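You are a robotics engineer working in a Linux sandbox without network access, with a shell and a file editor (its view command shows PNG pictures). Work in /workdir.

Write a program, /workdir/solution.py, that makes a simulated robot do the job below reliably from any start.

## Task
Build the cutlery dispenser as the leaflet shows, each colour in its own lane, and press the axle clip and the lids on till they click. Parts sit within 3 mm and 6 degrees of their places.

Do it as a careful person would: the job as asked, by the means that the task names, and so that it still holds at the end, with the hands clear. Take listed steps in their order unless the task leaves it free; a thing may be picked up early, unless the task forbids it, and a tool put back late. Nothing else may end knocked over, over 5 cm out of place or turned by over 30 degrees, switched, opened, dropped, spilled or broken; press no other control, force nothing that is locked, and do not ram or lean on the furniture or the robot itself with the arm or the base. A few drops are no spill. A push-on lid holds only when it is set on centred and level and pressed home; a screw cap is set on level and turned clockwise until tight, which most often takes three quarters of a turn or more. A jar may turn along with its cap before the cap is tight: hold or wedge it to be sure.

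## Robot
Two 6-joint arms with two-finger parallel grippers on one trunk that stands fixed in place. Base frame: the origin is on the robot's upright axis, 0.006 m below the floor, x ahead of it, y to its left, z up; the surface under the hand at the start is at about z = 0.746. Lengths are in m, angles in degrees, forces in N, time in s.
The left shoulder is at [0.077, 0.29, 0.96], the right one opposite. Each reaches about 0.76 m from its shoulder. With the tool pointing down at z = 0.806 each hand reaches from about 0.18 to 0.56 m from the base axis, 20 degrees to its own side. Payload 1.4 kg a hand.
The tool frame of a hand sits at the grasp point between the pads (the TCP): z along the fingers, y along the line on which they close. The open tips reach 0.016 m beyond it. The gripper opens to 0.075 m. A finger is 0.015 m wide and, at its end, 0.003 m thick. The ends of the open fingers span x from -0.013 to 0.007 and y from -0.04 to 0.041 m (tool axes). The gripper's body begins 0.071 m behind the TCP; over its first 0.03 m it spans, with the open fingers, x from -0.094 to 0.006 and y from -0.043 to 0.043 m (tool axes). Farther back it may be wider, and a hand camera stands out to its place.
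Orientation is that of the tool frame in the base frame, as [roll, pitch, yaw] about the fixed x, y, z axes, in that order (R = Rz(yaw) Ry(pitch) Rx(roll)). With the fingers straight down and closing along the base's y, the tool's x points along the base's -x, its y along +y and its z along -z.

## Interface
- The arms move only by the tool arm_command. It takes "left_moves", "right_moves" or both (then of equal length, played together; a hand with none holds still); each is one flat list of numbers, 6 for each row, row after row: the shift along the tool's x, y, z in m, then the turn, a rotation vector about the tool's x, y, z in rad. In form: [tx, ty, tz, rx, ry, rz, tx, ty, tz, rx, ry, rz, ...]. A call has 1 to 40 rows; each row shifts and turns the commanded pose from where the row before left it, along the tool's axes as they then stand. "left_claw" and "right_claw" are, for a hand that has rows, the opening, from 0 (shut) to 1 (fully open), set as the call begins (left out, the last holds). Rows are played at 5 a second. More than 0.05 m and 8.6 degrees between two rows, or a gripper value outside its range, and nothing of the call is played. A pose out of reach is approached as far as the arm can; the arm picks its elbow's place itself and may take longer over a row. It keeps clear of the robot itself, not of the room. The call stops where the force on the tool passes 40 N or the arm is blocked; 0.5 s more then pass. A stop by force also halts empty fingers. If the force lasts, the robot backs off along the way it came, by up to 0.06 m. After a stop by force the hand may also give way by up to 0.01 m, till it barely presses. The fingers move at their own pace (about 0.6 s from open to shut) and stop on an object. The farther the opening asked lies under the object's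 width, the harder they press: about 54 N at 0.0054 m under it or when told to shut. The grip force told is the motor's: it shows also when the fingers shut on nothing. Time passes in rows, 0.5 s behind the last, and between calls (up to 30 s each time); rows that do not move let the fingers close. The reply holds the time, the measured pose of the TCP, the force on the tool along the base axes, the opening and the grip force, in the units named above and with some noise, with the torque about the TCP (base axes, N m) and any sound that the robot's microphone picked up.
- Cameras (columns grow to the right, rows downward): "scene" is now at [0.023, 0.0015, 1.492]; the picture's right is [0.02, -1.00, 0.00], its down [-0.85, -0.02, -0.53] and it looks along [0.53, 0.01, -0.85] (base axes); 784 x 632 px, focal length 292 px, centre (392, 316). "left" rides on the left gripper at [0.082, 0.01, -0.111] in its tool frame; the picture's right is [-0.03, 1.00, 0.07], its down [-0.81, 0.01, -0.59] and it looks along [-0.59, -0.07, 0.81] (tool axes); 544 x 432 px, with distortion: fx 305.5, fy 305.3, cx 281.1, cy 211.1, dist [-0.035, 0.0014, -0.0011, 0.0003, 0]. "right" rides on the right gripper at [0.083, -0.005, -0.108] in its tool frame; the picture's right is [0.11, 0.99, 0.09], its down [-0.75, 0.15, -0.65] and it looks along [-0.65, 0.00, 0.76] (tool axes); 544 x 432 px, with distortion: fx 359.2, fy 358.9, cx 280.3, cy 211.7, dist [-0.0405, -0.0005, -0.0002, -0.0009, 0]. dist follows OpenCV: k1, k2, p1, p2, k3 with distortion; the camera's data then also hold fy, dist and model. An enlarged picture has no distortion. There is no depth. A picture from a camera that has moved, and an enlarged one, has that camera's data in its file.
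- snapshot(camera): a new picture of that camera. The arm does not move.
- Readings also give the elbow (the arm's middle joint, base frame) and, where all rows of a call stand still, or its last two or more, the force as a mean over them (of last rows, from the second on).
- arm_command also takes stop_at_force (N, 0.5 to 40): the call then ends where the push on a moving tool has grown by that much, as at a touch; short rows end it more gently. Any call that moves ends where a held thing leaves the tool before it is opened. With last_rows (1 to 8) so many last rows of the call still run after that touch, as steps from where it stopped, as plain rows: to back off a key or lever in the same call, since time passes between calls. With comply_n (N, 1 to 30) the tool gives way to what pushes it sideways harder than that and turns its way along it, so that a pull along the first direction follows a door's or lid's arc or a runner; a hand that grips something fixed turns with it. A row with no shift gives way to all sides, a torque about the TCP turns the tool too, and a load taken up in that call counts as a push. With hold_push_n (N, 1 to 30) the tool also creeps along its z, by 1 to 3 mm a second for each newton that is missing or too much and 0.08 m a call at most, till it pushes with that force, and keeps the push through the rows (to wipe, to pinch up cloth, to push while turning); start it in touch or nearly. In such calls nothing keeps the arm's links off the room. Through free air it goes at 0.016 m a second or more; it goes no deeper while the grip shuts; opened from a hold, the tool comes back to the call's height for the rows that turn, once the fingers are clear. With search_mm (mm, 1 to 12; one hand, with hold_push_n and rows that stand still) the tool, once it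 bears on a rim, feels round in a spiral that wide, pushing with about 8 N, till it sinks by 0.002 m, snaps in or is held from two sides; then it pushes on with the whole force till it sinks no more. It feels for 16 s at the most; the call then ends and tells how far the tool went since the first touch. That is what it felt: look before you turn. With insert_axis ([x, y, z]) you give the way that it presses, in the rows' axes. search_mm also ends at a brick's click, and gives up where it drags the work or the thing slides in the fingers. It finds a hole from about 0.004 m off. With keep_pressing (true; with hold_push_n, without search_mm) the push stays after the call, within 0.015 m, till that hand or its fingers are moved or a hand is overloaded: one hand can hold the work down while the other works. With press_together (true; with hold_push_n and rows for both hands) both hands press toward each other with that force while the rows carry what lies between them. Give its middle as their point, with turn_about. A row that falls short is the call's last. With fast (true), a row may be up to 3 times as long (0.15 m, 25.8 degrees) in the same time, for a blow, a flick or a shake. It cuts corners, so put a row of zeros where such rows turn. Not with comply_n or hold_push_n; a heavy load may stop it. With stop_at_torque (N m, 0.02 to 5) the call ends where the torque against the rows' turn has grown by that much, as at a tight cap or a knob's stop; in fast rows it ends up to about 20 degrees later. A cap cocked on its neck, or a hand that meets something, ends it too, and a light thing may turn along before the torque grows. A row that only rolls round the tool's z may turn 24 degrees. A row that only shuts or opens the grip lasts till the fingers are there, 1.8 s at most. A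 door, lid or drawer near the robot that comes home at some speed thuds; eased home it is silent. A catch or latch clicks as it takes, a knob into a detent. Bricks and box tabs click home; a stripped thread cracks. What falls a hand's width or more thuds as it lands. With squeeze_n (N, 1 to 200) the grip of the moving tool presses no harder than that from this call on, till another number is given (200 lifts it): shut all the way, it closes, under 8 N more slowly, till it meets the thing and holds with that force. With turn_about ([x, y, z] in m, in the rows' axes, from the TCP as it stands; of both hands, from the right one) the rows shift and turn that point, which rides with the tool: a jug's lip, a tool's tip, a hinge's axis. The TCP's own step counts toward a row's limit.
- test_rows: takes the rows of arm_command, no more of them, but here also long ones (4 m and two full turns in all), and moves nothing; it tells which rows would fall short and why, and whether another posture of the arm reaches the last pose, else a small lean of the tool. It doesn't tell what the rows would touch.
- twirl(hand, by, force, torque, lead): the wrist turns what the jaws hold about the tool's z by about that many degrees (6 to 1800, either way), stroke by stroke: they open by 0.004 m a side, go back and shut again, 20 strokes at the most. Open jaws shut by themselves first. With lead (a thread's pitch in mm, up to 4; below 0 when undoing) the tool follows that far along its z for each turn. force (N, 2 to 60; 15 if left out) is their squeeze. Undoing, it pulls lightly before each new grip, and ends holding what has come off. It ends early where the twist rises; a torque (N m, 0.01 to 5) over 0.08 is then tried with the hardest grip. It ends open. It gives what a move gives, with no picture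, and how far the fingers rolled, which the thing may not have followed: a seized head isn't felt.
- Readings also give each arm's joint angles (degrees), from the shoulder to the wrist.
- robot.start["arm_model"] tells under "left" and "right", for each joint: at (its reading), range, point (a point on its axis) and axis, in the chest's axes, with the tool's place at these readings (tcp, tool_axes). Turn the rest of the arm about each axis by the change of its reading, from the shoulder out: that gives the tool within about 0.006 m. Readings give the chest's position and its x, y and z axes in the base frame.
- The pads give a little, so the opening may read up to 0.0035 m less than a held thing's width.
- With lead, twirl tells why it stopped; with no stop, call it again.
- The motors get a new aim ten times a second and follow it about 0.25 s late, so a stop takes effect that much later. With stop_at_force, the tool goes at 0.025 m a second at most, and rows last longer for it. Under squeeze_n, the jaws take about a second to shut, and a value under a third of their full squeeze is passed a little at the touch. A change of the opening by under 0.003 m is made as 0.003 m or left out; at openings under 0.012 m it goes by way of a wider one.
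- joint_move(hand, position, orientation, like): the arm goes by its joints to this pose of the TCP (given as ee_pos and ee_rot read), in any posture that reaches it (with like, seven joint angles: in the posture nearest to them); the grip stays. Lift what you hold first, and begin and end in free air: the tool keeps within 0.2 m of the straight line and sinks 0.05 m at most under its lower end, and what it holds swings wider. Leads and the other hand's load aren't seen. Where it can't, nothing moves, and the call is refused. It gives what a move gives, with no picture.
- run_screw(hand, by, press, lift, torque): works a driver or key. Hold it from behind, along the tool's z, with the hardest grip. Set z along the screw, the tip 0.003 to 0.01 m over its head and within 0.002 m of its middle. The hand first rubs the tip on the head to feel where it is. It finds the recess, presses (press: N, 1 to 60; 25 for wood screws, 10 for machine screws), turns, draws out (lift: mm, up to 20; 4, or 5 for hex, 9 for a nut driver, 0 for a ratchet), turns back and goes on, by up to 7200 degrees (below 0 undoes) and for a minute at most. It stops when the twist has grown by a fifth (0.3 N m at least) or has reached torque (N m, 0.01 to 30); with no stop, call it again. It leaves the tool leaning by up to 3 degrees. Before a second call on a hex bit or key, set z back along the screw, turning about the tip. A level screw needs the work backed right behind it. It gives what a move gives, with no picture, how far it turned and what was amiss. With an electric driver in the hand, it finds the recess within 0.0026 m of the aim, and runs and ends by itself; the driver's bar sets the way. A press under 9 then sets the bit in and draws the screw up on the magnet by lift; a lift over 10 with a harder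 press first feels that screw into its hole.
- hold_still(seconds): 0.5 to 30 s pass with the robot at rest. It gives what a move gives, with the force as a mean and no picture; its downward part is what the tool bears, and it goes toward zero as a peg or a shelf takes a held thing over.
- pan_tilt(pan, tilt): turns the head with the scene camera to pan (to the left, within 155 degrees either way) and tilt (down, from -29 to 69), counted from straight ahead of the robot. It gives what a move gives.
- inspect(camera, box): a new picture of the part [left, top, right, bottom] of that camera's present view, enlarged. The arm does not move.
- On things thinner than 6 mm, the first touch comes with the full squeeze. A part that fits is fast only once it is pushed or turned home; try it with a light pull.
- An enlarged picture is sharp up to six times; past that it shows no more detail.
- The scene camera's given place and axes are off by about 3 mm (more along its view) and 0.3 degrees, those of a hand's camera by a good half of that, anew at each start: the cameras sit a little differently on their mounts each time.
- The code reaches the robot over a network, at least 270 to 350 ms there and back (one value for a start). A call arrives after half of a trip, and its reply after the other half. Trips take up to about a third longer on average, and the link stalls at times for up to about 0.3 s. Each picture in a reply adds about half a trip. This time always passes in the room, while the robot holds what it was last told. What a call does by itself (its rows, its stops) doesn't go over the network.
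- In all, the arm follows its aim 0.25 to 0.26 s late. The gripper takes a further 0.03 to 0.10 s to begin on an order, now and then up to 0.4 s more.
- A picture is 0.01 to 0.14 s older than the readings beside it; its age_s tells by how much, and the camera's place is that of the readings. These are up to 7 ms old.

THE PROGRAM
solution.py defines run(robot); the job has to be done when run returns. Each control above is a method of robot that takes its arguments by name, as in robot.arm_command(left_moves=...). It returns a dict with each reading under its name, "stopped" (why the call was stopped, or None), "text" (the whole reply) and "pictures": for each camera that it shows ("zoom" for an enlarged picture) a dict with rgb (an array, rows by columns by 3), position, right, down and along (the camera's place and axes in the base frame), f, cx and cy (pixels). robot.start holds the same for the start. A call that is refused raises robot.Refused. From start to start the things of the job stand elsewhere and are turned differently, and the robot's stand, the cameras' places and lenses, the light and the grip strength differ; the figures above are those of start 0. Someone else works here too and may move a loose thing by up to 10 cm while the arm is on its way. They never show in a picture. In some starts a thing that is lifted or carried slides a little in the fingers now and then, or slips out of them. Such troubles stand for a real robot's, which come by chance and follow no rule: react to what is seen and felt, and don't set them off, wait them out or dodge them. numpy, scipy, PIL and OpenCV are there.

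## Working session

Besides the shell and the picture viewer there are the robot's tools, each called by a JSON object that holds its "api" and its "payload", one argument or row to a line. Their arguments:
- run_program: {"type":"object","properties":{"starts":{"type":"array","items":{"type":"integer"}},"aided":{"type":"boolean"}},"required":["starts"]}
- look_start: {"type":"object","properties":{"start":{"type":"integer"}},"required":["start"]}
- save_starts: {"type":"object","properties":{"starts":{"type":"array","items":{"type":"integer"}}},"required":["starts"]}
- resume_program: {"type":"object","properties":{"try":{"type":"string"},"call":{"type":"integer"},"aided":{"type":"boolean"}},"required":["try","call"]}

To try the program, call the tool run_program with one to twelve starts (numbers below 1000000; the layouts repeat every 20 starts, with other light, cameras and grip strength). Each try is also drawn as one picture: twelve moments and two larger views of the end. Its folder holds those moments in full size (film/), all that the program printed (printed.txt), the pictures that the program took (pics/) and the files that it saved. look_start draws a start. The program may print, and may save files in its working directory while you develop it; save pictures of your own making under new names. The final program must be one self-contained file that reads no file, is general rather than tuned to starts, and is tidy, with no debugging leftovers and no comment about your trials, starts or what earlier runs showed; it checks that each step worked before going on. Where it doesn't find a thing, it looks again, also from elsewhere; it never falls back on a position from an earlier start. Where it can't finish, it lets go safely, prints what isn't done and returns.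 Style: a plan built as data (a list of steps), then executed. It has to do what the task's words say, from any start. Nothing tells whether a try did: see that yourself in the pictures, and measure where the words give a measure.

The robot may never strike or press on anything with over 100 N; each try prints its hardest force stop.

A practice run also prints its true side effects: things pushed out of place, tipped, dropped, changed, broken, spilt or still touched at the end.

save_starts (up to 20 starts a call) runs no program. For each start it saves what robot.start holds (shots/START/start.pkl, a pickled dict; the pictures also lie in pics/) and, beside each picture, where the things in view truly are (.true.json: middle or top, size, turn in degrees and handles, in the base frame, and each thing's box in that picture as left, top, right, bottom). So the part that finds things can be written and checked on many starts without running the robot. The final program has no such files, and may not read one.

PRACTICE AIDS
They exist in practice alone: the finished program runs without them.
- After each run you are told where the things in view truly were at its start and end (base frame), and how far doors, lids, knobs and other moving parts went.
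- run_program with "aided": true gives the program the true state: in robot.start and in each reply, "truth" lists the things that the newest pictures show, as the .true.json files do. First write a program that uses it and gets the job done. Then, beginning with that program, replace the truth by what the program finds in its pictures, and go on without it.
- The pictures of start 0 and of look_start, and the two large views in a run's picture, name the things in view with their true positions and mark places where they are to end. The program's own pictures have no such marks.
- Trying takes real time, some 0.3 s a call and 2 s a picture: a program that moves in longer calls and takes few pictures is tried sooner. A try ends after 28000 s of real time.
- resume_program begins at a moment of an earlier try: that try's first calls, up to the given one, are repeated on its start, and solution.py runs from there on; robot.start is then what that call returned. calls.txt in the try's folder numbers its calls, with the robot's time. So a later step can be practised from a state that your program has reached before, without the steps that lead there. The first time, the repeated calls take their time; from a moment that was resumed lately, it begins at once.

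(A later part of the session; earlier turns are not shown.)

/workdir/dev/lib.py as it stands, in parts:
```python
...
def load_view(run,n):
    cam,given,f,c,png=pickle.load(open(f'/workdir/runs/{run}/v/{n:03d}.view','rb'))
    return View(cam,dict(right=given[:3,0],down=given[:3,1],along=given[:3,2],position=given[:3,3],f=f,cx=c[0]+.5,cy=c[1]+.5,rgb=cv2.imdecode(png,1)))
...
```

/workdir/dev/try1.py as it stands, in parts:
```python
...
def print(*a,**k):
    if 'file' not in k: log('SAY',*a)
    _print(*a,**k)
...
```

```bash
cd /workdir && cat src/i_plan.py src/g_eyes.py; cat dev/harness.py dev/try1.py
```

```text
# ---------------------------------------------------------------- the plan

TRIES = 6


@dataclass(frozen=True)
class Step:
    action: str
    subject: object

    def __str__(self):
        return f"{self.action.replace('_', ' ')} the {self.subject}"


def preparation(arms):
    return [Step("survey", STAND), *[Step("calibrate", arm) for arm in arms]]


def assembly(lanes):
    """The leaflet's steps. The magazines come from the left, so the farthest lane is filled first."""
    return [Step("put_in", TRAY),
            *[Step("put_in", lever) for lever in LEVERS],
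            *[Step("confirm", part) for part in (TRAY, *LEVERS)],
            Step("thread", AXLE),
            Step("snap_on", CLIP),
            *[Step("put_in", magazine) for magazine in sorted(MAGAZINES, key=lambda part: lanes.get(part.colour, 0))],
            *[Step("press_on", lid) for lid in LIDS],
            Step("confirm", TRAY)]


def clearing_up(arms):
    return [Step(action, arm) for action in ("unload", "park") for arm in arms]


def carry_out(builder, step):
    """Tries a step until it has worked, and tells whether it has."""
    troubles = Setback, builder.robot.Refused
    for _ in range(TRIES):
        try:
            getattr(builder, step.action)(step.subject)
            return True
        except troubles as trouble:
            print(f"{step}: {trouble}")
            with contextlib.suppress(*troubles):
                builder.recover()
    return False


def work_off(builder, steps):
    """Carries steps out in their order until one fails, and returns those that are left."""
    return list(itertools.dropwhile(functools.partial(carry_out, builder), steps))


def run(robot):
    builder = Builder(robot)
    arms = builder.arms.values()
    undone = work_off(builder, preparation(arms))
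    undone += assembly(builder.lanes) if undone else work_off(builder, assembly(builder.lanes))
    undone += [step for step in clearing_up(arms) if not carry_out(builder, step)]
    print("Not done: " + "; ".join(map(str, undone)) if undone else "The dispenser is built.")


# ---------------------------------------------------------------- looking

class Eyes:
    """Takes pictures and brings what they show into the world."""

    def __init__(self, robot, world):
        self.robot, self.world = robot, world
        self.whole = {camera: View(camera, picture) for camera, picture in robot.start["pictures"].items()}

    def view(self, camera, points=None):
        """A new picture, enlarged to the neighbourhood of these points if there are any."""
        picture, whole = None, self.whole[camera]
        if points is not None:
            local = carry(inverse(self.world.frame(f"{camera} camera")), points)
            pixels, border = whole.project(local), 0.018 * whole.focal / np.maximum(local[:, 2:], 0.05)
            low, high = np.maximum((pixels - border).min(0), 0), np.minimum((pixels + border).max(0), whole.size)
            share = max(((high - low) / whole.size).max(), 1 / 6)
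            if share < 0.8:
                corner = np.clip((low + high - share * whole.size) / 2, 0, (1 - share) * whole.size)
                part = np.r_[corner, corner + share * whole.size].tolist()
                picture = self.robot.inspect(camera=camera, box=part)["pictures"]["zoom"]
        view = View(camera, picture or self.robot.snapshot(camera=camera)["pictures"][camera])
        self.world.read_view(view)
        return view

    def corners(self, part):
        return carry(self.world.frame(part), part.shape.bounds * self.world.scale)

    def match(self, views, part):
        """How well the part's model fits the pictures, or None if it is out of sight."""
        return self.world.fit(views, [part]).get(part)

    def rematch(self, views, part, sigmas, axes=None):
        """Matches a part that has most likely stayed where it was, but may have moved by that much."""
        world = self.world
        before = world.value, world.covariance.copy()
        stayed = self.match(views, part)
        if stayed is None:
            return None
        after, (world.value, world.covariance) = (world.value, world.covariance), before
        world.unsettle(part, sigmas, axes)
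        moved = self.match(views, part) or 0
        if moved > max(stayed + 0.07, world.GOOD_MATCH):
            return moved
        world.value, world.covariance = after
        return stayed

    def overview(self):
        """Overlapping pictures of the whole work area."""
        return [self.view("scene", box((0.28, 0.75), (y - 0.27, y + 0.27), (0.74, 0.8))) for y in (0.33, 0, -0.33)]

    def best_find(self, part, views, lyings, sigmas):
        """Seeks a part that lies in one of some ways, and checks the best finds in close-ups."""
        world, checked = self.world, []
        finds = [find for view in views for lying in lyings for find in world.spot(view, part, lying, sigmas)]
        finds.sort(key=lambda find: -find[0])
        for score, frame in finds[:6]:
            fresh = all(gap(frame, known)[0] > 0.008 or frame[2, :3] @ known[2, :3] < 0.99 for _, known, _, _ in checked)
            if score > max(0.4, finds[0][0] - 0.12) and fresh:
                world.place(part, frame, sigmas)
                view = self.view("scene", self.corners(part)) if views[0].camera == "scene" else views[0]
                checked.append((world.fit([view], [part], keep=False).get(part, 0), frame, sigmas, view))
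        world.forget(part)
        return max(checked, key=lambda find: find[0], default=(0, None, None, None))

    def locate(self, part, views):
        """Seeks a part as it was laid out and then, unless that is convincing, as it may have fallen."""
        world, size = self.world, self.world.scale * MM
        table = world.frame("table")[2, 3]
        find = self.best_find(part, views, [shift(z=table + LAID_OUT[part.kind] * size)], FOUND)
        for ground in (5, TOP, DECK + MAGAZINE_HEIGHT)[:3 if part in LIDS else 2]:
            if find[0] < world.SURE_MATCH:
                lyings = [shift(z=table + ground * size - carry(face, part.shape.corners * world.scale)[:, 2].min()) @ face
                          for face in FACES[part.kind]]
                fallen = self.best_find(part, views, lyings, FALLEN)
                find = fallen if fallen[0] > find[0] + 0.06 else find
        score, frame, sigmas, view = find
        if score > world.GOOD_MATCH:
            world.place(part, frame, sigmas)
            self.match([view], part)

    def views_of(self, part):
        """New pictures from the cameras that should see a part."""
        world, solids = self.world, self.world.solids()
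        return [self.view(camera, None if camera in SIDES else self.corners(part)) for camera, whole in self.whole.items()
                if len(world.outline(whole, part, solids)) > (8 if camera in SIDES else 3)]

    def lanes(self):
        """Each colour's lane, read from the labels on the stand."""
        world = self.world
        labels = [carry(world.frame(STAND), lane_label(lane) * world.scale * MM) for lane in LANES]
        view = self.view("scene", np.vstack(labels))
        votes = {}
        for lane, label in zip(LANES, labels):
            pixels = np.rint(view.project(carry(inverse(world.frame("scene camera")), label))).astype(np.int32)
            inside = cv2.fillConvexPoly(np.zeros(view.rgb.shape[:2], np.uint8), pixels, 1) > 0
            votes.update({(colour, lane): view.tint(colour)[inside].mean() for colour in COLOURS})
        orders = [dict(zip(order, LANES)) for order in itertools.permutations(COLOURS)]
        return max(orders, key=lambda order: sum(votes[pair] for pair in order.items()))
import pickle,time,sys,os,traceback
np.set_printoptions(precision=2,suppress=True,linewidth=200)
LOG=open('log.txt','w'); STATE=dict(clock=0,calls=0,pic=0,depth=0,truth=None,view=None)
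def log(*a): print('%4.0f'%STATE['clock'],' '*STATE['depth'],*a,file=LOG,flush=True)
class Tap:
    def __init__(s,r): s.r=r; s.start=r.start; s.Refused=r.Refused
    def __getattr__(s,n):
        if n.startswith('__'): raise AttributeError(n)
        def f(**k):
            STATE['calls']+=1
            r=getattr(s.r,n)(**k); STATE['clock']=r.get('clock',STATE['clock'])
            if r.get('truth') and r.get('pictures') and k.get('camera')=='scene': STATE['truth']=r['truth']
            odd=[l for l in r['text'].split('\n') if n in('arm_command','joint_move','hold_still') and not l.startswith(('clock','left_','right_','chest','head','left joints','right joints'))]
            if odd: log('TEXT',odd,r['stopped'])
            return r
        return f
    def __reduce__(s): return (type(None),())
def short(a):
    if isinstance(a,Arm): return a.side
    if isinstance(a,Hold): return '%s %.1f %s'%(a.side,a.cost,short(a.grip))
    if isinstance(a,Grip): return 'grip(%s z%s c%.1f)'%(a.corner[:3,3].round(0),a.corner[:3,2].round(2),a.cost)
    if isinstance(a,np.ndarray) and a.shape==(4,4): return str((a[:3,3]*1000).round(0))
    if isinstance(a,list): return '[..]'
    return '%.4f'%a if isinstance(a,float) else str(a)
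def trace(cls,name,after=None):
    g=getattr(cls,name,None)
    if g is None: return
    def f(s,*a,**k):
        if not after: log(name,*map(short,a))
        STATE['depth']+=1
        try: r=g(s,*a,**k)
        finally: STATE['depth']-=1
        if after: after(s,r,*a,**k)
        return r
    setattr(cls,name,f)
U=np.r_[[MM]*3,[DEG]*3]
def rel(p):
    b=STATE['b']
    try: return (step_between(b.seat(p),b.world.frame(p))/U).round(1)
    except Exception: return ''
def a_follow(s,r,postures,opening=None,thrust=None):
    p=s.world.held(s.side)
    log('mv',s.side[0],len(postures),'' if thrust is None else 'T%.0f'%np.linalg.norm(thrust[0]),'err',((postures[-1]-s.angles)/DEG).round(1),'F',np.round(s.reply[s.side+'_contact_force']),rel(p) if p else '')
def a_push(s,r,target,force,point,**k):
    p=s.world.held(s.side)
    log('push',s.side[0],force,'F',s.reply[s.side+'_contact_force'],'tip',(carry(s.tool,point)/MM).round(1),'rot',(step_between(target,s.tool)/U)[3:].round(1),rel(p) if p else '')
MOVES=[]
_follow=Arm.follow
def follow(s,postures,opening=None,thrust=None):
    free=thrust is None; q0,a0,b0,c0=s.angles.copy(),s.aim.copy(),s.extra_friction.copy(),s.bias.copy(); _follow(s,postures,opening,thrust)
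    MOVES.append((s.side,free,q0,a0,np.array(postures),s.aim.copy(),s.angles.copy(),b0,c0))
Arm.follow=follow
OPEN={}
def flush(keep=0):
    for n in sorted(OPEN)[:max(len(OPEN)-keep,0)]:
        v,O=OPEN.pop(n); cv2.imwrite('v/%03d.jpg'%n,draw(v,O.values()),[1,88])
def a_view(s,v,*a,**k):
    flush(3); STATE['pic']+=1; v.n=STATE['pic']; OPEN[v.n]=v,{}
    pickle.dump((v.camera,v.given,v.focal,v.centre,cv2.imencode('.png',v.rgb,[16,1])[1]),open('v/%03d.view'%v.n,'wb'))
_fit=World.fit
def fit(s,views,names,keep=True):
    if not keep: return _fit(s,views,names,keep)
    view=views[0]; view.k=getattr(view,'k',-1)+1; pickle.dump((names,s),open('v/%03d_%d.pkl'%(view.n,view.k),'wb'))
    cam=view.camera+' camera'; before={n:inverse(s.frame(cam))@s.frame(n) for n in names}
    r=_fit(s,views,names,keep); t=[]; S=STATE['sight']
    for n,sc in r.items():
        d,a=gap(before[n],inverse(s.frame(cam))@s.frame(n))
        t.append('%s %.2f'%(str(n)[:9],sc)+(' (%s) d%.1f a%.1f'%(' '.join('%s%.2f/%d'%(x.outline.view.camera[0],x.outline.match(0,.5)[1].mean(),len(x.outline)) for x in S if x.name==n),d/MM,a/DEG) if not t else ''))
    if r:
        for x in S:
            if x.outline.view.n in OPEN: OPEN[x.outline.view.n][1][x.name]=x.outline
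    if t and not(STATE.get("quiet") and min(r.values())>.6 and d<.004): log("fit #%d"%view.n,', '.join(t[:3]))
    return r
trace(World,'_sightings',lambda s,r,*a:STATE.update(sight=r))
World.fit=fit
for n in [k for k,v in vars(Builder).items() if callable(v) and k not in('__init__','seat','short_of_seat','depth','way_to_go','is_seated','watch','look_at_work','guide','aim','seating','present_hold','pick_up','ways_to_hold','seek','unload','has_entered','park','line_up','ways_to_seat','ways_to_take')]: trace(Builder,n)
trace(Builder,'watch',lambda s,r,arm,p,*a,**k:log('watch',rel(p),'sd',(s.world.doubt(p,STAND)/U).round(1)))
def a_seated(s,r,p,**k):
    t=''
    if STATE['truth']:
        B,_=truth_frames(STATE['truth'])
        if p in B and STAND in B: t='true %s'%(step_between(B[STAND]@inverse(s.world.frame(STAND))@s.seat(p),B[p])/U).round(1)
    log('SEATED',p,r,rel(p),t)
trace(Builder,'is_seated',a_seated)
trace(Arm,'follow',a_follow); trace(Arm,'push',a_push); trace(Eyes,'view',a_view)
trace(Arm,'settle',lambda s,r,*a,**k:log('settled %.2f'%(r/MM)))
trace(Arm,'set_fingers',lambda s,r,*a,**k:log('fingers',a,s.opening,s.reply[s.side+'_gripper_force']))
def checkpoint(b,name):
    b._calls=STATE['calls']; flush(); pickle.dump(MOVES,open('moves.pkl','wb')); pickle.dump(b,open('ck_%s.pkl'%name.replace(' ','_'),'wb')); log('CHECKPOINT',name,'call',STATE['calls'])
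def restore(robot,path):
    b=pickle.load(open(path,'rb')); b.robot=b.eyes.robot=robot; STATE['calls']=getattr(b,'_calls',355)
    for a in b.arms.values(): a.robot=robot; a.heard_click=False
    if not hasattr(b.world,'first_places'):
        w0=pickle.load(open(os.path.dirname(path)+'/ck_put_in_tray.pkl','rb')).world; b.world.first_places={p:w0.value[p] for p in w0.parts}
    return b
import types; _m=types.ModuleType('sol'); sys.modules['sol']=_m
for _c in (Builder,World,Arm,Eyes,Planner,Part,Grip,Chain,View): _c.__module__='sol'; setattr(_m,_c.__name__,_c)
_stock=Builder.take_stock
def take_stock(s,*a):
    STATE['quiet']=1
    try: _stock(s,*a)
    finally: STATE['quiet']=0
Builder.take_stock=take_stock
CK=None
_run=run; _carry=carry_out
def carry_out(b,step):
    if step.action not in('unload','park','calibrate','survey','confirm'): checkpoint(b,step.action+'_'+str(step.subject))
    return _carry(b,step)
_print=print
def print(*a,**k):
    if 'file' not in k: log('SAY',*a)
    _print(*a,**k)
def run(robot):
    os.makedirs('v',exist_ok=True); robot=Tap(robot)
    try:
        if CK:
            b=STATE['b']=restore(robot,'/workdir/runs/%s/ck_%s.pkl'%CK); steps=assembly(b.lanes)
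            work_off(b,steps[[(s.action+'_'+str(s.subject)).replace(' ','_') for s in steps].index(CK[1]):][:CK_N])
        else: _run(robot)
    finally: checkpoint(STATE['b'],'end')
_init=Builder.__init__
def init(s,r): STATE['b']=s; _init(s,r)
Builder.__init__=init
```

```bash
cd /workdir && ./lg 027_start29 640 760 | head -90; cat dev/lib.py | head -60
```

```text
 641 mv r 13 F [0 0 -1] 
 641 grasp clip left 0.6 grip([1 0 26] z[0.64 0 -0.77] c1.0)
 652 mv l 29 F [-1 0 1] 
 652 fit #154 green lid 0.83 (l0.83/105) d0.6 a0.2, orange li 0.75, blue lid 0.82
 652 fit #154 clip 0.87 (l0.88/63) d1.0 a0.4
 654 mv l 1 F [1 0 1] 
 654 fit #155 green lid 0.84 (l0.85/101) d1.1 a0.2, orange li 0.74, blue lid 0.81
 654 fit #155 clip 0.87 (l0.87/59) d0.2 a0.4
 657 mv l 4 F [0 0 1] 
 657 fit #156 clip 0.85 (l0.86/58) d0.5 a0.1
 660 mv l 2 F [-1 0 2] 
 661 mv l 2 F [-2 2 2] 
 663 mv l 2 F [2 -6 -1] 
 663 settled 0.86
 663 close_on left clip grip([1 0 26] z[0.64 0 -0.77] c1.0)
 664 fingers (0, 200) 0.0058 52.9
 664 lift left
 666 mv l 2 T0 F [0 0 -2] [-116.9 -423.1 -44.1 -0.2 -0.1 -38.9]
 668 mv l 2 T0 F [1 -1 -2] [-115.3 -425.3 -29.6 -0.3 -0.3 -38.9]
 669 mv l 3 T0 F [1 0 -2] [-116.7 -424 -9.9 -0.3 -0.2 -38.9]
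 669 insert left clip 0.0050
 679 mv l 34 F [-1 -1 2] [0.3 -3.1 32.2 -0.1 -0.1 -0.6]
 679 post_lookout left clip 0.0050
 686 mv r 22 F [-6 -4 -2] 
 686 fit #157 stand 0.79 (r0.83/375 l0.82/494) d6.9 a0.7, green lev 0.78, orange le 0.79
 686 fit #157 clip 0.80 (r0.76/31 l0.83/53) d3.6 a0.2
 686 fit #157 clip 0.82 (r0.79/29 l0.86/53) d3.9 a0.2
 686 watch [-1.1 -2.8 35.7 -0.1 -0.1 -0.4] sd [0.6 0.4 0.5 0.6 1.3 0.8]
 690 mv l 4 F [0 0 0] [0.2 -1.6 18.9 0.1 -0.1 -0.1]
 690 fit #159 stand 0.81 (r0.84/376 l0.82/501) d0.2 a0.1, green lev 0.79, orange le 0.81
 690 fit #159 clip 0.78 (r0.69/22 l0.84/53) d0.2 a0.3
 690 fit #159 clip 0.78 (r0.71/23 l0.84/53) d0.5 a1.2
 690 watch [0.5 -1.5 18.7 0.1 -0.4 -0.1] sd [0.5 0.3 0.4 0.5 1.1 0.7]
 693 mv l 2 F [0 0 1] [-0.1 -0.2 18.6 0.3 -0.3 0.2]
 693 settled 0.34
 693 fit #161 stand 0.81 (r0.85/377 l0.81/510) d0.1 a0.0, green lev 0.80, orange le 0.81
 693 fit #161 clip 0.79 (r0.72/22 l0.85/53) d0.4 a0.3
 693 fit #161 clip 0.78 (r0.69/24 l0.85/53) d0.7 a0.7
 693 watch [-1.1 0.2 17.6 0.4 -0.3 0.2] sd [0.5 0.3 0.4 0.4 1 0.7]
 696 mv l 2 F [0 0 1] [-0.8 0.3 17.6 0.4 -0.3 0.2]
 698 mv l 2 F [1 0 2] [-0.3 0.4 17.9 0.4 -0.4 0.3]
 698 settled 0.49
 698 fit #163 stand 0.81 (r0.85/376 l0.81/509) d0.1 a0.0, green lev 0.80, orange le 0.81
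 698 fit #163 clip 0.79 (r0.71/23 l0.85/53) d0.3 a0.1
 698 fit #163 clip 0.80 (r0.75/22 l0.85/54) d0.4 a0.6
 698 watch [-0.6 0.6 17.6 0.5 -0.4 0.2] sd [0.5 0.3 0.4 0.4 1 0.6]
 701 mv l 2 T0 F [0 0 2] [-1.5 0.2 11.1 0.2 0.1 0.7]
 703 mv l 2 T0 F [-1 0 2] [-0.1 -0.1 9.2 0.2 0 0.7]
 703 slide_in left clip 0.0050
 705 mv l 2 T0 F [0 0 1] [1.5 0.3 4.9 0.3 0 0.5]
 705 bear_down left [535 171 846] [0.02 0 0.03]
 707 mv l 3 T4 F [-4 0 12] [-0.8 -0.6 1.4 -0.3 0.5 0.1]
 707 push l [0 0 -4] F [-3.5, -0.3, 12.5] tip [537.5 170.1 817.2] rot [0.2 0.5 -0.2] [-0.8 -0.6 1.4 -0.3 0.5 0.1]
 708 mv l 3 T9 F [-3 0 16] [-1.7 -0.1 0.2 -0.1 0.1 0]
 708 push l [0 0 -9] F [-2.6, 0.4, 15.7] tip [536.6 170.8 816] rot [0.1 0.1 -0.1] [-1.7 -0.1 0.2 -0.1 0.1 0]
 710 mv l 3 T14 F [-6 1 18] [-2.9 0.1 -0.6 0 1 -0.1]
 710 push l [0 0 -14] F [-5.6, 1.0, 17.7] tip [535.6 171.2 815.1] rot [0 1 0.1] [-2.9 0.1 -0.6 0 1 -0.1]
 712 mv l 3 T19 F [-1 -1 16] [-4.4 0.3 -1.6 0 0.4 -0.1]
 712 push l [0 0 -19] F [-0.7, -0.9, 15.6] tip [534.1 171.7 814.1] rot [0 0.4 0] [-4.4 0.3 -1.6 0 0.4 -0.1]
 714 mv l 3 T24 F [-4 0 24] [-10 0.9 -9.8 0.2 2.7 -0.1]
 714 push l [0 0 -24] F [-3.5, 0.3, 24.5] tip [529 173.1 806] rot [-0.1 2.7 0.2] [-10 0.9 -9.8 0.2 2.7 -0.1]
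 716 mv l 3 T28 F [-1 0 24] [-9.4 0.5 -8.2 -0.1 1.7 0.1]
 716 push l [0 0 -28] F [-0.7, -0.5, 23.6] tip [529.4 172.7 807.5] rot [0 1.7 -0.1] [-9.4 0.5 -8.2 -0.1 1.7 0.1]
 718 mv l 3 T32 F [0 0 23] [-10.2 0.7 -10.1 0 2 0.1]
 718 push l [0 0 -32] F [0.0, -0.3, 23.4] tip [528.6 173 805.7] rot [-0.1 2 -0.1] [-10.2 0.7 -10.1 0 2 0.1]
 720 mv l 6 T0 F [0 -1 0] [0.4 -0.3 3.5 -0.3 -0.5 0.1]
 720 push l [0 0 0] F [-0.5, -1.1, 0.5] tip [538.5 170.3 819.2] rot [0.3 -2.5 -0.2] [0.4 -0.3 3.5 -0.3 -0.5 0.1]
 720 SAY snap on the clip: the clip did not click
 720 recover
 722 fingers (0, 200) 0.0058 52.8
 722 withdraw left
 724 mv l 6 T0 F [0 -1 -2] [-0.6 0.2 44 -0.2 -0.6 0]
 724 withdraw right
 724 snap_on clip
 724 fetch clip
 724 set_down left [348 -225 750]
 724 SAY snap on the clip: no clear way for the left arm
 724 recover
 728 fingers (0, 200) 0.0058 52.3
 728 withdraw left
 728 withdraw right
 728 snap_on clip
 728 fetch clip
 728 set_down left [348 -225 750]
 728 SAY snap on the clip: no clear way for the left arm
 728 recover
 732 fingers (0, 200) 0.0058 52.7
 732 withdraw left
 732 withdraw right
 732 snap_on clip
import os,glob,pickle,time,json,sys
os.environ['OPENBLAS_NUM_THREADS']='1'
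for _f in sorted(glob.glob('/workdir/src/*.py')): exec(compile(open(_f).read(),_f,'exec'))
np.set_printoptions(precision=2,suppress=True,linewidth=170)
exec(open('/workdir/dev/common.py').read())
sys.modules['sol']=sys.modules[__name__]
def load_view(run,n):
    cam,given,f,c,png=pickle.load(open(f'/workdir/runs/{run}/v/{n:03d}.view','rb'))
    return View(cam,dict(right=given[:3,0],down=given[:3,1],along=given[:3,2],position=given[:3,3],f=f,cx=c[0]+.5,cy=c[1]+.5,rgb=cv2.imdecode(png,1)))
def load_world(run,n,k=0): return pickle.load(open(f'/workdir/runs/{run}/v/{n:03d}_{k}.pkl','rb'))
def load_b(run,name='end'):
    b=pickle.load(open(f'/workdir/runs/{run}/ck_{name}.pkl','rb'))
    if not hasattr(b.world,'first_places'):
        w0=pickle.load(open(f'/workdir/runs/{run}/ck_put_in_tray.pkl','rb')).world; b.world.first_places={p:w0.value[p] for p in w0.parts}
    return b
def why(b,side,part,grip,frames):
    w,pl=b.world,b.planner; q=w.posture(side,np.array(frames)@grip.tool(w)); sl=w.chain[side].slack(q)
    if sl.min()<-50: return 'far'
    obs={p:(p.shape,w.enlarged(w.frame(p))) for p in w.parts if p!=part}; obs['ped']=PEDESTAL,pose(); obs.update({k.kind+"rest":(RESTS[k.kind],w.enlarged(f)) for k,f in w.laid_out.items() if k.kind in RESTS})
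    S=w.arm_solids(side,q,grip.opening(w))
    c=sorted([(round(float(o.clearance(s,np.linalg.inv(f)@fr,.03).min())*1000,1),str(n)[-10:],str(k)) for n,(s,fr) in S.items() for k,(o,f) in obs.items() if not(k=='ped' and s is LIMBS[1])]+[(round(float(pl.room([v],[]))*1000,1),str(n)[-10:],'table') for n,v in S.items()])
    return 'slack %s q%s %s'%(sl.round(),(q[sl.argmin()]/DEG).round(),c[:2])
def nm(h): return '%s%.0f/%.0f%s%s(%.1f)'%(h.side[0],h.grip.corner[0,3],math.degrees(math.acos(-h.grip.corner[2,2])),'m' if h.grip.cost==6 else '','+' if h.likeness[0,0]>0 else '-',h.cost)
def ways(b,p,n=14):
    w,pl=b.world,b.planner; fr=[w.frame(p),raised(w.frame(p),.04)]
    takes=pl.holds(p,fr,HANDLING[p.kind].any_grips); puts=pl.holds(p,b.seating(p,0))
    print(p,w.frame(p)[:3,3],round(heading(w.frame(p))),w.frame(p)[2,:3]); print(' takes',len(takes),*map(nm,takes[:n])); print(' puts',len(puts),*map(nm,puts[:n])); return takes,puts
```

```bash
cd /workdir && ./vw 027_start29 2 700 163 164 && ls runs/027_start29 && cat src/b_models.py | sed -n 1,140p
```

```text
calls.txt
ck_end.pkl
ck_put_in_blue_lever.pkl
ck_put_in_green_lever.pkl
ck_put_in_orange_lever.pkl
ck_put_in_tray.pkl
ck_snap_on_clip.pkl
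ck_thread_axle.pkl
film
film.png
log.txt
moves.pkl
pics
printed.txt
solution.py
v


# ---------------------------------------------------------------- the kit
# Millimetres at the kit's nominal size. The stand's x runs to its back, from the lever slots' rear wall.

COLOURS = ("green", "orange", "blue")
LANES = (66.1, 0.0, -66.1)
FRONT, SIDE, DECK, TOP = -33.6, 105.0, 56.0, 77.7
BORE_X, BORE_Z = -9.55, 65.0
POCKET_FRONT, POCKET_BACK = 14.9, 192.5
TRAY_X, TRAY_Z = -65.7, 7.2
MAGAZINE_HEIGHT, LID_HEIGHT, LID_SKIRT, CLIP_HEIGHT, AXLE_LENGTH = 109.4, 15.1, 8.0, 42.0, 227.5


def lane_label(lane):
    """The coloured frame on the stand's front that tells a lane's colour."""
    return rectangle([FRONT], (lane - 23.3, lane + 23.3), (30.7, 53.9))


def stand_shape():
    def between_lanes(half):
        borders = [-SIDE] + [lane + sign * half for lane in LANES[::-1] for sign in (-1, 1)] + [SIDE]
        return zip(borders[::2], borders[1::2])

    wide, walls, rim = (-SIDE, SIDE), (DECK, TOP), (TRAY_Z, 12.2)
    boss = [(0, DECK), (0, TOP), (-17.2, TOP), (FRONT, 64.7), (FRONT, DECK)]
    pieces = [box((FRONT, 198), wide, (0, DECK)), box((0, POCKET_FRONT), wide, walls),
              box((POCKET_BACK, 198), wide, walls), box((-25.4, 6.5), (SIDE, 124), (39.4, 55.1)),
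              box((-101.5, FRONT), wide, (0, TRAY_Z)), box((-101.5, -97.8), wide, rim),
              box((-97.8, FRONT), (97, SIDE), rim), box((-97.8, FRONT), (-97, -SIDE), rim)]
    pieces += [box((POCKET_FRONT, POCKET_BACK), y, walls) for y in between_lanes(22.8)]
    pieces += [prism(boss, y) for y in between_lanes(20.6)]
    pieces += [box((FRONT, -18.9), (lane - 20.6, lane + 20.6), (DECK, 64.5)) for lane in LANES]
    return Shape(pieces, [lane_label(lane) for lane in LANES] + [ring(3.4, y, BORE_X, BORE_Z) for y in wide])


def lever_shape():
    wide = (-20, 20)
    hub = prism(rounded(8.7, 8.7, 3.2, 0)[:, :2], wide)
    return Shape([hub, box((-37.3, -8), wide, (0.2, 6.6)), box((-42.5, -37.3), wide, (0.2, 25))], spacing=1)


def magazine_shape():
    body = np.vstack([level(85.4, 19.6, 0), level(87.7, 21.9, 3), level(87.7, 21.9, MAGAZINE_HEIGHT)])
    windows = [rectangle((-49.7, 49.7), [y], (31.5, 88.1)) for y in (-21.9, 21.9)]
    return Shape([body], [level(86, 20.2, MAGAZINE_HEIGHT)] + windows)


def clip_shape():
    thick = (-2.9, 2.9)
    prong = np.array([(2.5, 12.8), (10.55, 12.8), (9.1, 0), (3.8, 0), (2.5, 1.4)])
    flank = np.array([(10.55, 12.8), (10.9, 16), (10.9, CLIP_HEIGHT)])
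    return Shape([prism(prong, thick), prism(prong * [-1, 1], thick), prism([*flank, *flank * [-1, 1]], thick)], spacing=1)


SHAPES = {
    "stand": stand_shape(),
    "lever": lever_shape(),
    "magazine": magazine_shape(),
    "lid": Shape([box((-90.7, 90.7), (-24.8, 24.8), (0, LID_HEIGHT))], spacing=1.5),
    "tray": Shape([np.vstack([rounded(27.9, 94.1, 3.3, 0), rounded(28.9, 95.1, 3.3, 22)])], spacing=1.5),
    "axle": Shape([rod((-16, 8.7), (0, 8.7)), rod((0, 3), (211, 3)), rod((211, 2), (220, 2)),
                   rod((220, 3), (223.5, 3), (AXLE_LENGTH, 1.2))], spacing=1),
    "clip": clip_shape(),
}

# How high each kind's origin lies over the table as the kit is laid out.
LAID_OUT = {"stand": 0, "lever": 17.2, "magazine": 7.8, "lid": 8.0, "tray": 8.0, "axle": 24.8, "clip": 7.9}

# The ways in which each kind can lie by itself.
FACES = {
    "stand": [],
    "tray": [pose(), spin(y=90)],
    "lever": [spin(y=-13), spin(y=159), spin(x=90), spin(x=-90), spin(y=-90)],
    "axle": [spin(x=-1.5)],
    "clip": [pose(), spin(x=90), spin(y=90)],
    "magazine": [pose(), spin(x=90), spin(y=90)],
    "lid": [pose(), spin(x=90)],
}

# The rests that stay on the boards when a part is taken.
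RESTS = {
    "axle": Shape([box((-12, 12), (y - 6, y + 6), (-17, 5)) for y in (40, 182)]),
    "clip": Shape([box((-13, 13), (sign * 3.3, sign * 13), (0, 14)) for sign in (-1, 1)]),
}


@dataclass(frozen=True)
class Part:
    kind: str
    colour: str = "plain"

    def __str__(self):
        return f"{self.colour} {self.kind}" if self.colour in COLOURS else self.kind

    @property
    def shape(self):
        return SHAPES[self.kind]


STAND, TRAY, AXLE, CLIP = Part("stand"), Part("tray"), Part("axle"), Part("clip", "red")
LEVERS, MAGAZINES, LIDS = ([Part(kind, colour) for colour in COLOURS] for kind in ("lever", "magazine", "lid"))
KIT = [STAND, *LIDS, *MAGAZINES, *LEVERS, TRAY, AXLE, CLIP]


# ---------------------------------------------------------------- the robot's body

SIDES = ("left", "right")
JOINTS = [0, 1, 3, 4, 5, 6]
FULL_OPENING = 0.075
FINGER_CORNER = np.array([5.6, 0, 16]) * MM
FINGER_SECTIONS = (  # z, x from and to, inner and outer face
    (16, -4, 5.6, 0, 2.8), (7.1, -13.6, 5.9, 0.1, 4.2), (-10.5, -28.7, 5.9, 0.8, 7.5), (-64.4, -78.4, 6.7, 4.5, 28.9))


def other(side):
    return SIDES[1 - SIDES.index(side)]


def inward(side):
    """The sign of a turn, or of a step along y, toward the other hand."""
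    return -1 if side == "left" else 1


def finger_shape(sign):
    sections = [box((x0, x1), (sign * inner, sign * outer), [z]) for z, x0, x1, inner, outer in FINGER_SECTIONS]
    return Shape([np.vstack(pair) for pair in zip(sections, sections[1:])], spacing=1)


FINGERS = {sign: finger_shape(sign) for sign in (1, -1)}
PALM = Shape([box((-94, 8), (-52, 52), (-103, -62)), box((-76, -12), (-32, 32), (-200, -103)),
              prism([(-12, -108), (-12, -140), (85, -130), (85, -112)], (-8, 8))], spacing=6)
RAIL = Solid([box((-94, 9), (-75, 75), (-100, -58))])
CAMERA_CASE = Shape([box((-14, 14), (-13, 13), (-24, 1))], spacing=6)
PEDESTAL = Shape([box((-100, 178), (-450, 450), (500, 856)), box((-100, 50), (-50, 50), (850, 1500))]
                 + [box((0, 122), (y - 55, y + 55), (850, 1010)) for y in (-300, 300)], spacing=12)
LIMBS = {  # by joint, from that joint's point in the home posture
    1: Shape([box((-40, 40), (-48, 48), (-40, 305))], spacing=9),
    2: Shape([box((-40, 280), (-42, 42), (20, 98))], spacing=9),
    3: Shape([box((-35, 100), (-36, 36), (-108, 35))], spacing=9),
```

View /workdir/tmp/m.jpg

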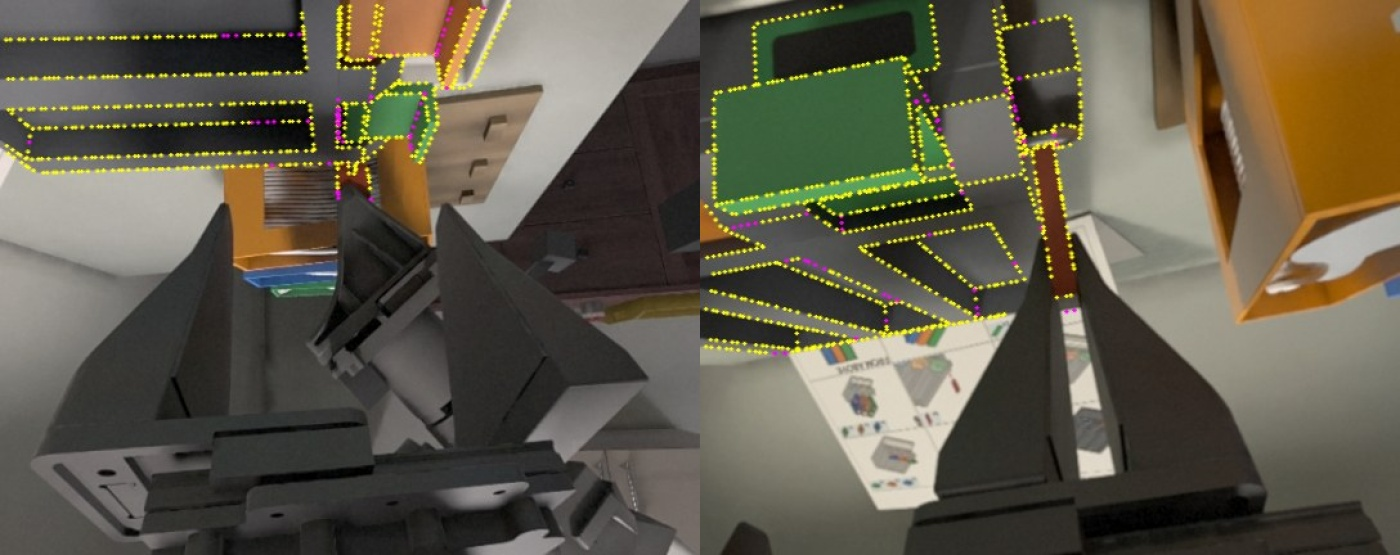

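```bash
cd /workdir && cat > tmp/z.py <<'E'
exec(open('/workdir/dev/lib.py').read())
ims=[]
for n in (158,160,164):
    v=load_view('027_start29',n); print(v.camera,v.rgb.shape)
    ims.append(cv2.resize(v.rgb[60:200,210:330],None,fx=4,fy=4,interpolation=cv2.INTER_CUBIC))
cv2.imwrite('tmp/m.jpg',np.hstack(ims)[...,::-1])
E
python3 tmp/z.py; ./lg 027_start29 590 640 'mv' | tail -22; tail -5 runs/027_start29/printed.txt
```

```text
left (432, 544, 3)
left (432, 544, 3)
left (432, 544, 3)
 590 grasp clip right 0.0 grip([-3 0 26] z[0 0 -1] c0.0)
 596 fit #149 stand 0.89 (r0.89/12) d0.7 a0.0, green lid 0.77, orange li 0.89
 596 fit #149 clip 0.78 (r0.78/55) d0.7 a0.5
 599 fit #150 green lid 0.76 (r0.82/74) d0.3 a0.0, orange li 0.88, blue lid 0.88
 599 fit #150 clip 0.78 (r0.78/58) d0.4 a0.0
 601 fit #151 clip 0.76 (r0.76/69) d0.3 a0.1
 604 settled 0.72
 604 close_on right clip grip([-3 0 26] z[0 0 -1] c0.0)
 605 fingers (0, 200) 0.0058 52.9
 605 lift right
 610 set_down right [348 -225 750]
 616 fit #152 clip 0.86 (r0.86/43) d0.3 a0.3
 616 fit #152 clip 0.86 (r0.85/45) d1.3 a1.1
 616 watch [-116.5 -423.9 -36 -0.1 0.6 -38.8] sd [2 1.3 1.6 0.8 1 0.8]
 629 settled 1.41
 631 let_go right table
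 633 fingers (np.float64(0.01826769848944834),) 0.0178 0.1
 636 take_stock
unload the left arm: no clear way for the left arm
unload the left arm: no clear way for the left arm
unload the left arm: no clear way for the left arm
unload the left arm: no clear way for the left arm
Not done: snap on the clip; put in the blue magazine; put in the orange magazine; put in the green magazine; press on the green lid; press on the orange lid; press on the blue lid; confirm the tray; unload the left arm
```

View /workdir/tmp/m.jpg

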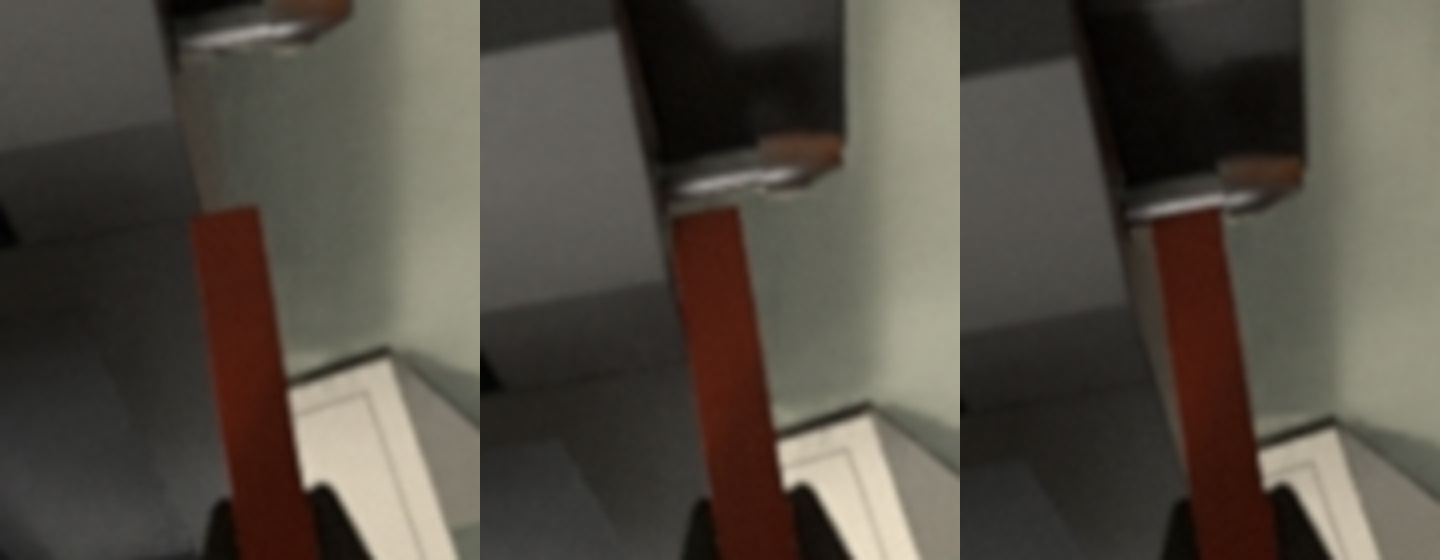

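```bash
cd /workdir && awk '$0~/ (69[6-9]|70[0-9]|71[0-9])\./' runs/027_start29/calls.txt | cut -c1-120 | head -30; cat dev/common.py | head -50; ls dev; ./lg 027_start20 585 626 'fit' | tail -32
```

```text
366 696.5 s arm_command
367 698.2 s arm_command
368 698.5 s snapshot
369 699.2 s snapshot
370 701.4 s arm_command
371 703.1 s arm_command
372 704.8 s arm_command
373 706.6 s arm_command
374 708.5 s arm_command
375 710.5 s arm_command
376 712.3 s arm_command
377 714.2 s arm_command
378 716.1 s arm_command
379 718.0 s arm_command
def truth_frames(tr):
    if isinstance(tr,list): tr={t['name']:t for t in tr}
    B={}
    s=np.mean([tr['dispenser stand']['size'][1]/.3,tr['dispenser stand']['size'][0]/.229]) if 'dispenser stand' in tr else 1
    for n,t in tr.items():
        c=np.array(t['centre']); w=n.split(); y=t['yaw']+90; col=w[0] if w[0] in HUES else 'plain'
        y2=(y+90)%180-90
        if w[-1]=='stand': k,T='stand',shift(*c)@spin(z=y)@shift(*(-s*MM*np.array([48.3,9.5,39.5])))
        elif w[-1]=='lever': k,T='lever',shift(*c)@spin(z=y)@shift(*(-s*MM*np.array([-17,0,8])))
        elif w[-1]=='axle': k,T='axle',shift(*c)@spin(z=t['yaw']+180)@shift(0,-s*.1057,0)
        elif w[-1] in('magazine','lid','tray','clip'): k,T=w[-1],shift(*c)@spin(z=y2)@shift(z=-t['size'][2]/2)
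        else: continue
        B[Part(k,'red' if k=='clip' else col)]=T
    return B,s
def draw(view,outs,z=1):
    im=(255*(view.rgb[...,::-1]/255.)**.7).astype('uint8'); im=cv2.resize(im,None,fx=z,fy=z,interpolation=cv2.INTER_CUBIC)
    for o in outs:
        if not len(o): continue
        w=o.match(0,0)[1] if o.offsets is not None else np.ones(len(o))
        for u,k in zip(o.pixels,w): cv2.circle(im,tuple(np.rint(((u+.5)*z-.5)*8).astype(int).tolist()),8,(0,255,255) if k>.5 else (255,0,255),-1,cv2.LINE_AA,3)
    return im
F.json
am.py
am2.py
am3.py
ba.pkl
ba.py
ba2.py
base.py
bp.py
clip1.py
common.py
e1.py
e2.py
e3.py
e4.py
e5.py
ed.py
fing.py
fr.py
fr2.py
fric.py
harness.py
hue.py
keep.py
lib.py
mont.py
mv.py
mv2.py
p4.py
pnp.pkl
pr.py
probe.py
r1.py
r2.py
s1.py
shapes.py
t1.py
t2.py
try1.py
v1.py
v2.py
x.py
x2.py
x3.py
 596 mv r 2 F [1 1 -1] [0.3 -0.1 14.8 -0.7 0.2 -1.2]
 598 mv r 2 F [4 3 -1] [0.1 0.6 16.4 -0.5 -0.2 -0.3]
 598 settled 0.59
 598 watch [-0.4 0.2 16.3 -1.1 -0.2 -0.1] sd [0.3 0.6 0.5 1.5 0.6 0.9]
 601 mv r 2 T0 F [-8 -4 0] [0.8 1 7.8 -1.2 -0.2 0.5]
 603 mv r 2 T0 F [0 1 1] [0.5 0.8 8 -1.3 0.4 -0.6]
 603 slide_in right clip 0.0050
 604 mv r 2 T0 F [0 0 3] [0.9 0.9 7.3 -1.3 0.4 -0.6]
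 606 mv r 2 T0 F [-4 -1 4] [0.2 0.2 6.1 -1.5 0.3 0.1]
 608 mv r 2 T0 F [-8 -4 4] [0.1 0.5 6 -1.4 0.1 0.5]
 608 bear_down right [532 39 838] [0.01 0 0.03]
 610 mv r 3 T4 F [4 2 4] [-0.3 1.8 7.2 0.4 0.3 0.2]
 610 push r [0 0 -4] F [4.2, 1.8, 4.1] tip [531.9 48 815.5] rot [-0.3 -0.4 0.1] [-0.3 1.8 7.2 0.4 0.3 0.2]
 612 mv r 3 T9 F [2 2 9] [-0.4 0.3 5.1 0.3 -0.1 0]
 612 push r [0 0 -9] F [2.4, 1.7, 8.8] tip [531.7 46.6 813.3] rot [0 -0.3 -0.1] [-0.4 0.3 5.1 0.3 -0.1 0]
 614 mv r 3 T14 F [-3 -2 17] [-1 -0.4 2.4 -0.3 0.7 0]
 614 push r [0 0 -14] F [-3.4, -1.5, 16.6] tip [531.1 45.9 810.7] rot [-0.5 0.3 0.5] [-1 -0.4 2.4 -0.3 0.7 0]
 615 mv r 3 T19 F [1 1 18] [-2.6 -1.6 1.9 -0.1 0.3 0]
 615 push r [0 0 -19] F [1.3, 0.8, 17.6] tip [529.4 44.9 810.1] rot [-0.2 0.1 0.2] [-2.6 -1.6 1.9 -0.1 0.3 0]
 617 mv r 3 T24 F [-4 -2 26] [-5.9 -4.1 -8 -1.2 2 -0.1]
 617 push r [0 0 -24] F [-4.4, -2.2, 25.5] tip [526.3 42.7 800.2] rot [-1.5 1.3 1.4] [-5.9 -4.1 -8 -1.2 2 -0.1]
 619 mv r 3 T28 F [2 1 25] [-4.9 -3.6 -2.8 -0.6 1 0]
 619 push r [0 0 -28] F [2.0, 1.4, 24.7] tip [527.1 43.1 805.5] rot [-0.7 0.6 0.6] [-4.9 -3.6 -2.8 -0.6 1 0]
 621 mv r 3 T32 F [-3 -1 33] [-6.6 -5.2 -10.5 -1.5 2.1 -0.1]
 621 push r [0 0 -32] F [-3.4, -0.9, 32.8] tip [525.5 41.7 797.8] rot [-1.5 1.5 1.4] [-6.6 -5.2 -10.5 -1.5 2.1 -0.1]
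 624 mv r 6 T0 F [-2 -1 4] [0.4 1.4 7.1 0.4 0.3 0.2]
 624 push r [0 0 0] F [-1.8, -0.7, 4.5] tip [532.6 47.6 815.3] rot [1.1 -1.8 -1.4] [0.4 1.4 7.1 0.4 0.3 0.2]
 624 SAY snap on the clip: the clip did not click
 624 recover
 624 withdraw left
 625 fingers (0, 200) 0.02 53.8
 625 withdraw right
```

```bash
cd /workdir && cat > solution.py <<'E'
def run(robot):
    r=robot.snapshot(camera='left')
    for t in r['truth']:
        if any(k in t['name'] for k in('clip','axle','stand')): print({k:t[k] for k in t if k!='box'})
    robot.inspect(camera='left',box=[210,60,330,160])
    robot.inspect(camera='right',box=[220,90,330,180])
E
```

```text
(no output)
```

{"api": "resume_program", "payload": {
  "try": "027_start29",
  "call": 372,
  "aided": true
}}

```text
start 29: the program ran to its end; ended at 707 s after 3 calls; force stops 0; side effects: dispenser clip is still touched; picture: runs/028_start29/film.png
truly, at the start (base frame, m): dispenser stand middle [0.576, 0.054, 0.791], turned -100.0 degrees; catch tray middle [0.36, -0.279, 0.77], turned 102.0 degrees; green lever middle [0.424, 0.333, 0.776], turned -94.0 degrees; green magazine middle [0.578, 0.418, 0.817], turned -99.0 degrees; orange lever middle [0.419, 0.262, 0.776], turned -72.0 degrees; orange magazine middle [0.567, 0.249, 0.817], turned 94.0 degrees; blue lever middle [0.408, 0.409, 0.776], turned -93.0 degrees; blue magazine middle [0.581, 0.333, 0.817], turned 89.0 degrees; lever axle middle [0.435, -0.291, 0.776], turned -170.0 degrees; green magazine lid middle [0.539, -0.18, 0.766], turned 96.0 degrees; orange magazine lid middle [0.577, -0.359, 0.766], turned 99.0 degrees; blue magazine lid middle [0.565, -0.28, 0.766], turned 95.0 degrees; axle clip middle [0.387, -0.415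, 0.78], turned -80.0 degrees; axle board middle [0.502, -0.279, 0.763], turned -80.0 degrees; magazine board middle [0.52, 0.334, 0.757], turned -91.0 degrees
truly, at the end (base frame, m): dispenser stand middle [0.576, 0.054, 0.791], turned -100.0 degrees; catch tray middle [0.454, 0.064, 0.768], turned -100.0 degrees; green lever middle [0.507, 0.128, 0.828], turned -100.0 degrees; green magazine middle [0.578, 0.418, 0.817], turned -99.0 degrees; orange lever middle [0.496, 0.058, 0.828], turned -100.0 degrees; orange magazine middle [0.567, 0.249, 0.817], turned 94.0 degrees; blue lever middle [0.483, -0.012, 0.828], turned -100.0 degrees; blue magazine middle [0.581, 0.333, 0.817], turned 89.0 degrees; lever axle middle [0.514, 0.055, 0.818], turned 170.0 degrees; green magazine lid middle [0.539, -0.18, 0.766], turned 96.0 degrees; axle clip middle [0.535, 0.171, 0.835], turned -99.0 degrees; magazine board middle [0.52, 0.334, 0.757], turned -91.0 degrees; axle board middle [0.502, -0.279, 0.763], turned -80.0 degrees; cutlery dispenser leaflet middle [0.923, -0.033, 0.881], turned -79.0 degrees
{'name': 'dispenser stand', 'centre': [0.576, 0.054, 0.791], 'size': [0.247, 0.323, 0.085], 'yaw': -100.0, 'tilt': 0, 'foot_top_z': [0.748, 0.833]}
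{'name': 'lever axle', 'centre': [0.514, 0.055, 0.818], 'size': [0.019, 0.019, 0.262], 'yaw': 170.0, 'tilt': 90, 'foot_top_z': [0.807, 0.83]}
{'name': 'axle clip', 'centre': [0.535, 0.171, 0.835], 'size': [0.006, 0.024, 0.045], 'yaw': -99.0, 'tilt': 1, 'foot_top_z': [0.813, 0.858]}
{'name': 'axle board', 'centre': [0.502, -0.279, 0.763], 'size': [0.269, 0.344, 0.03], 'yaw': -80.0, 'tilt': 0, 'foot_top_z': [0.748, 0.778]}
```

```bash
cd /workdir && ls runs/028_start29/pics; python3 -c "
import cv2,glob,numpy as np
f=sorted(glob.glob('runs/028_start29/pics/*zoom*.png')); cv2.imwrite('tmp/m.jpg',np.hstack([cv2.resize(cv2.imread(x),(640,520)) for x in f]))"
```

```text
421_left.json
421_left.png
422_zoom.json
422_zoom.png
423_zoom.json
423_zoom.png
```

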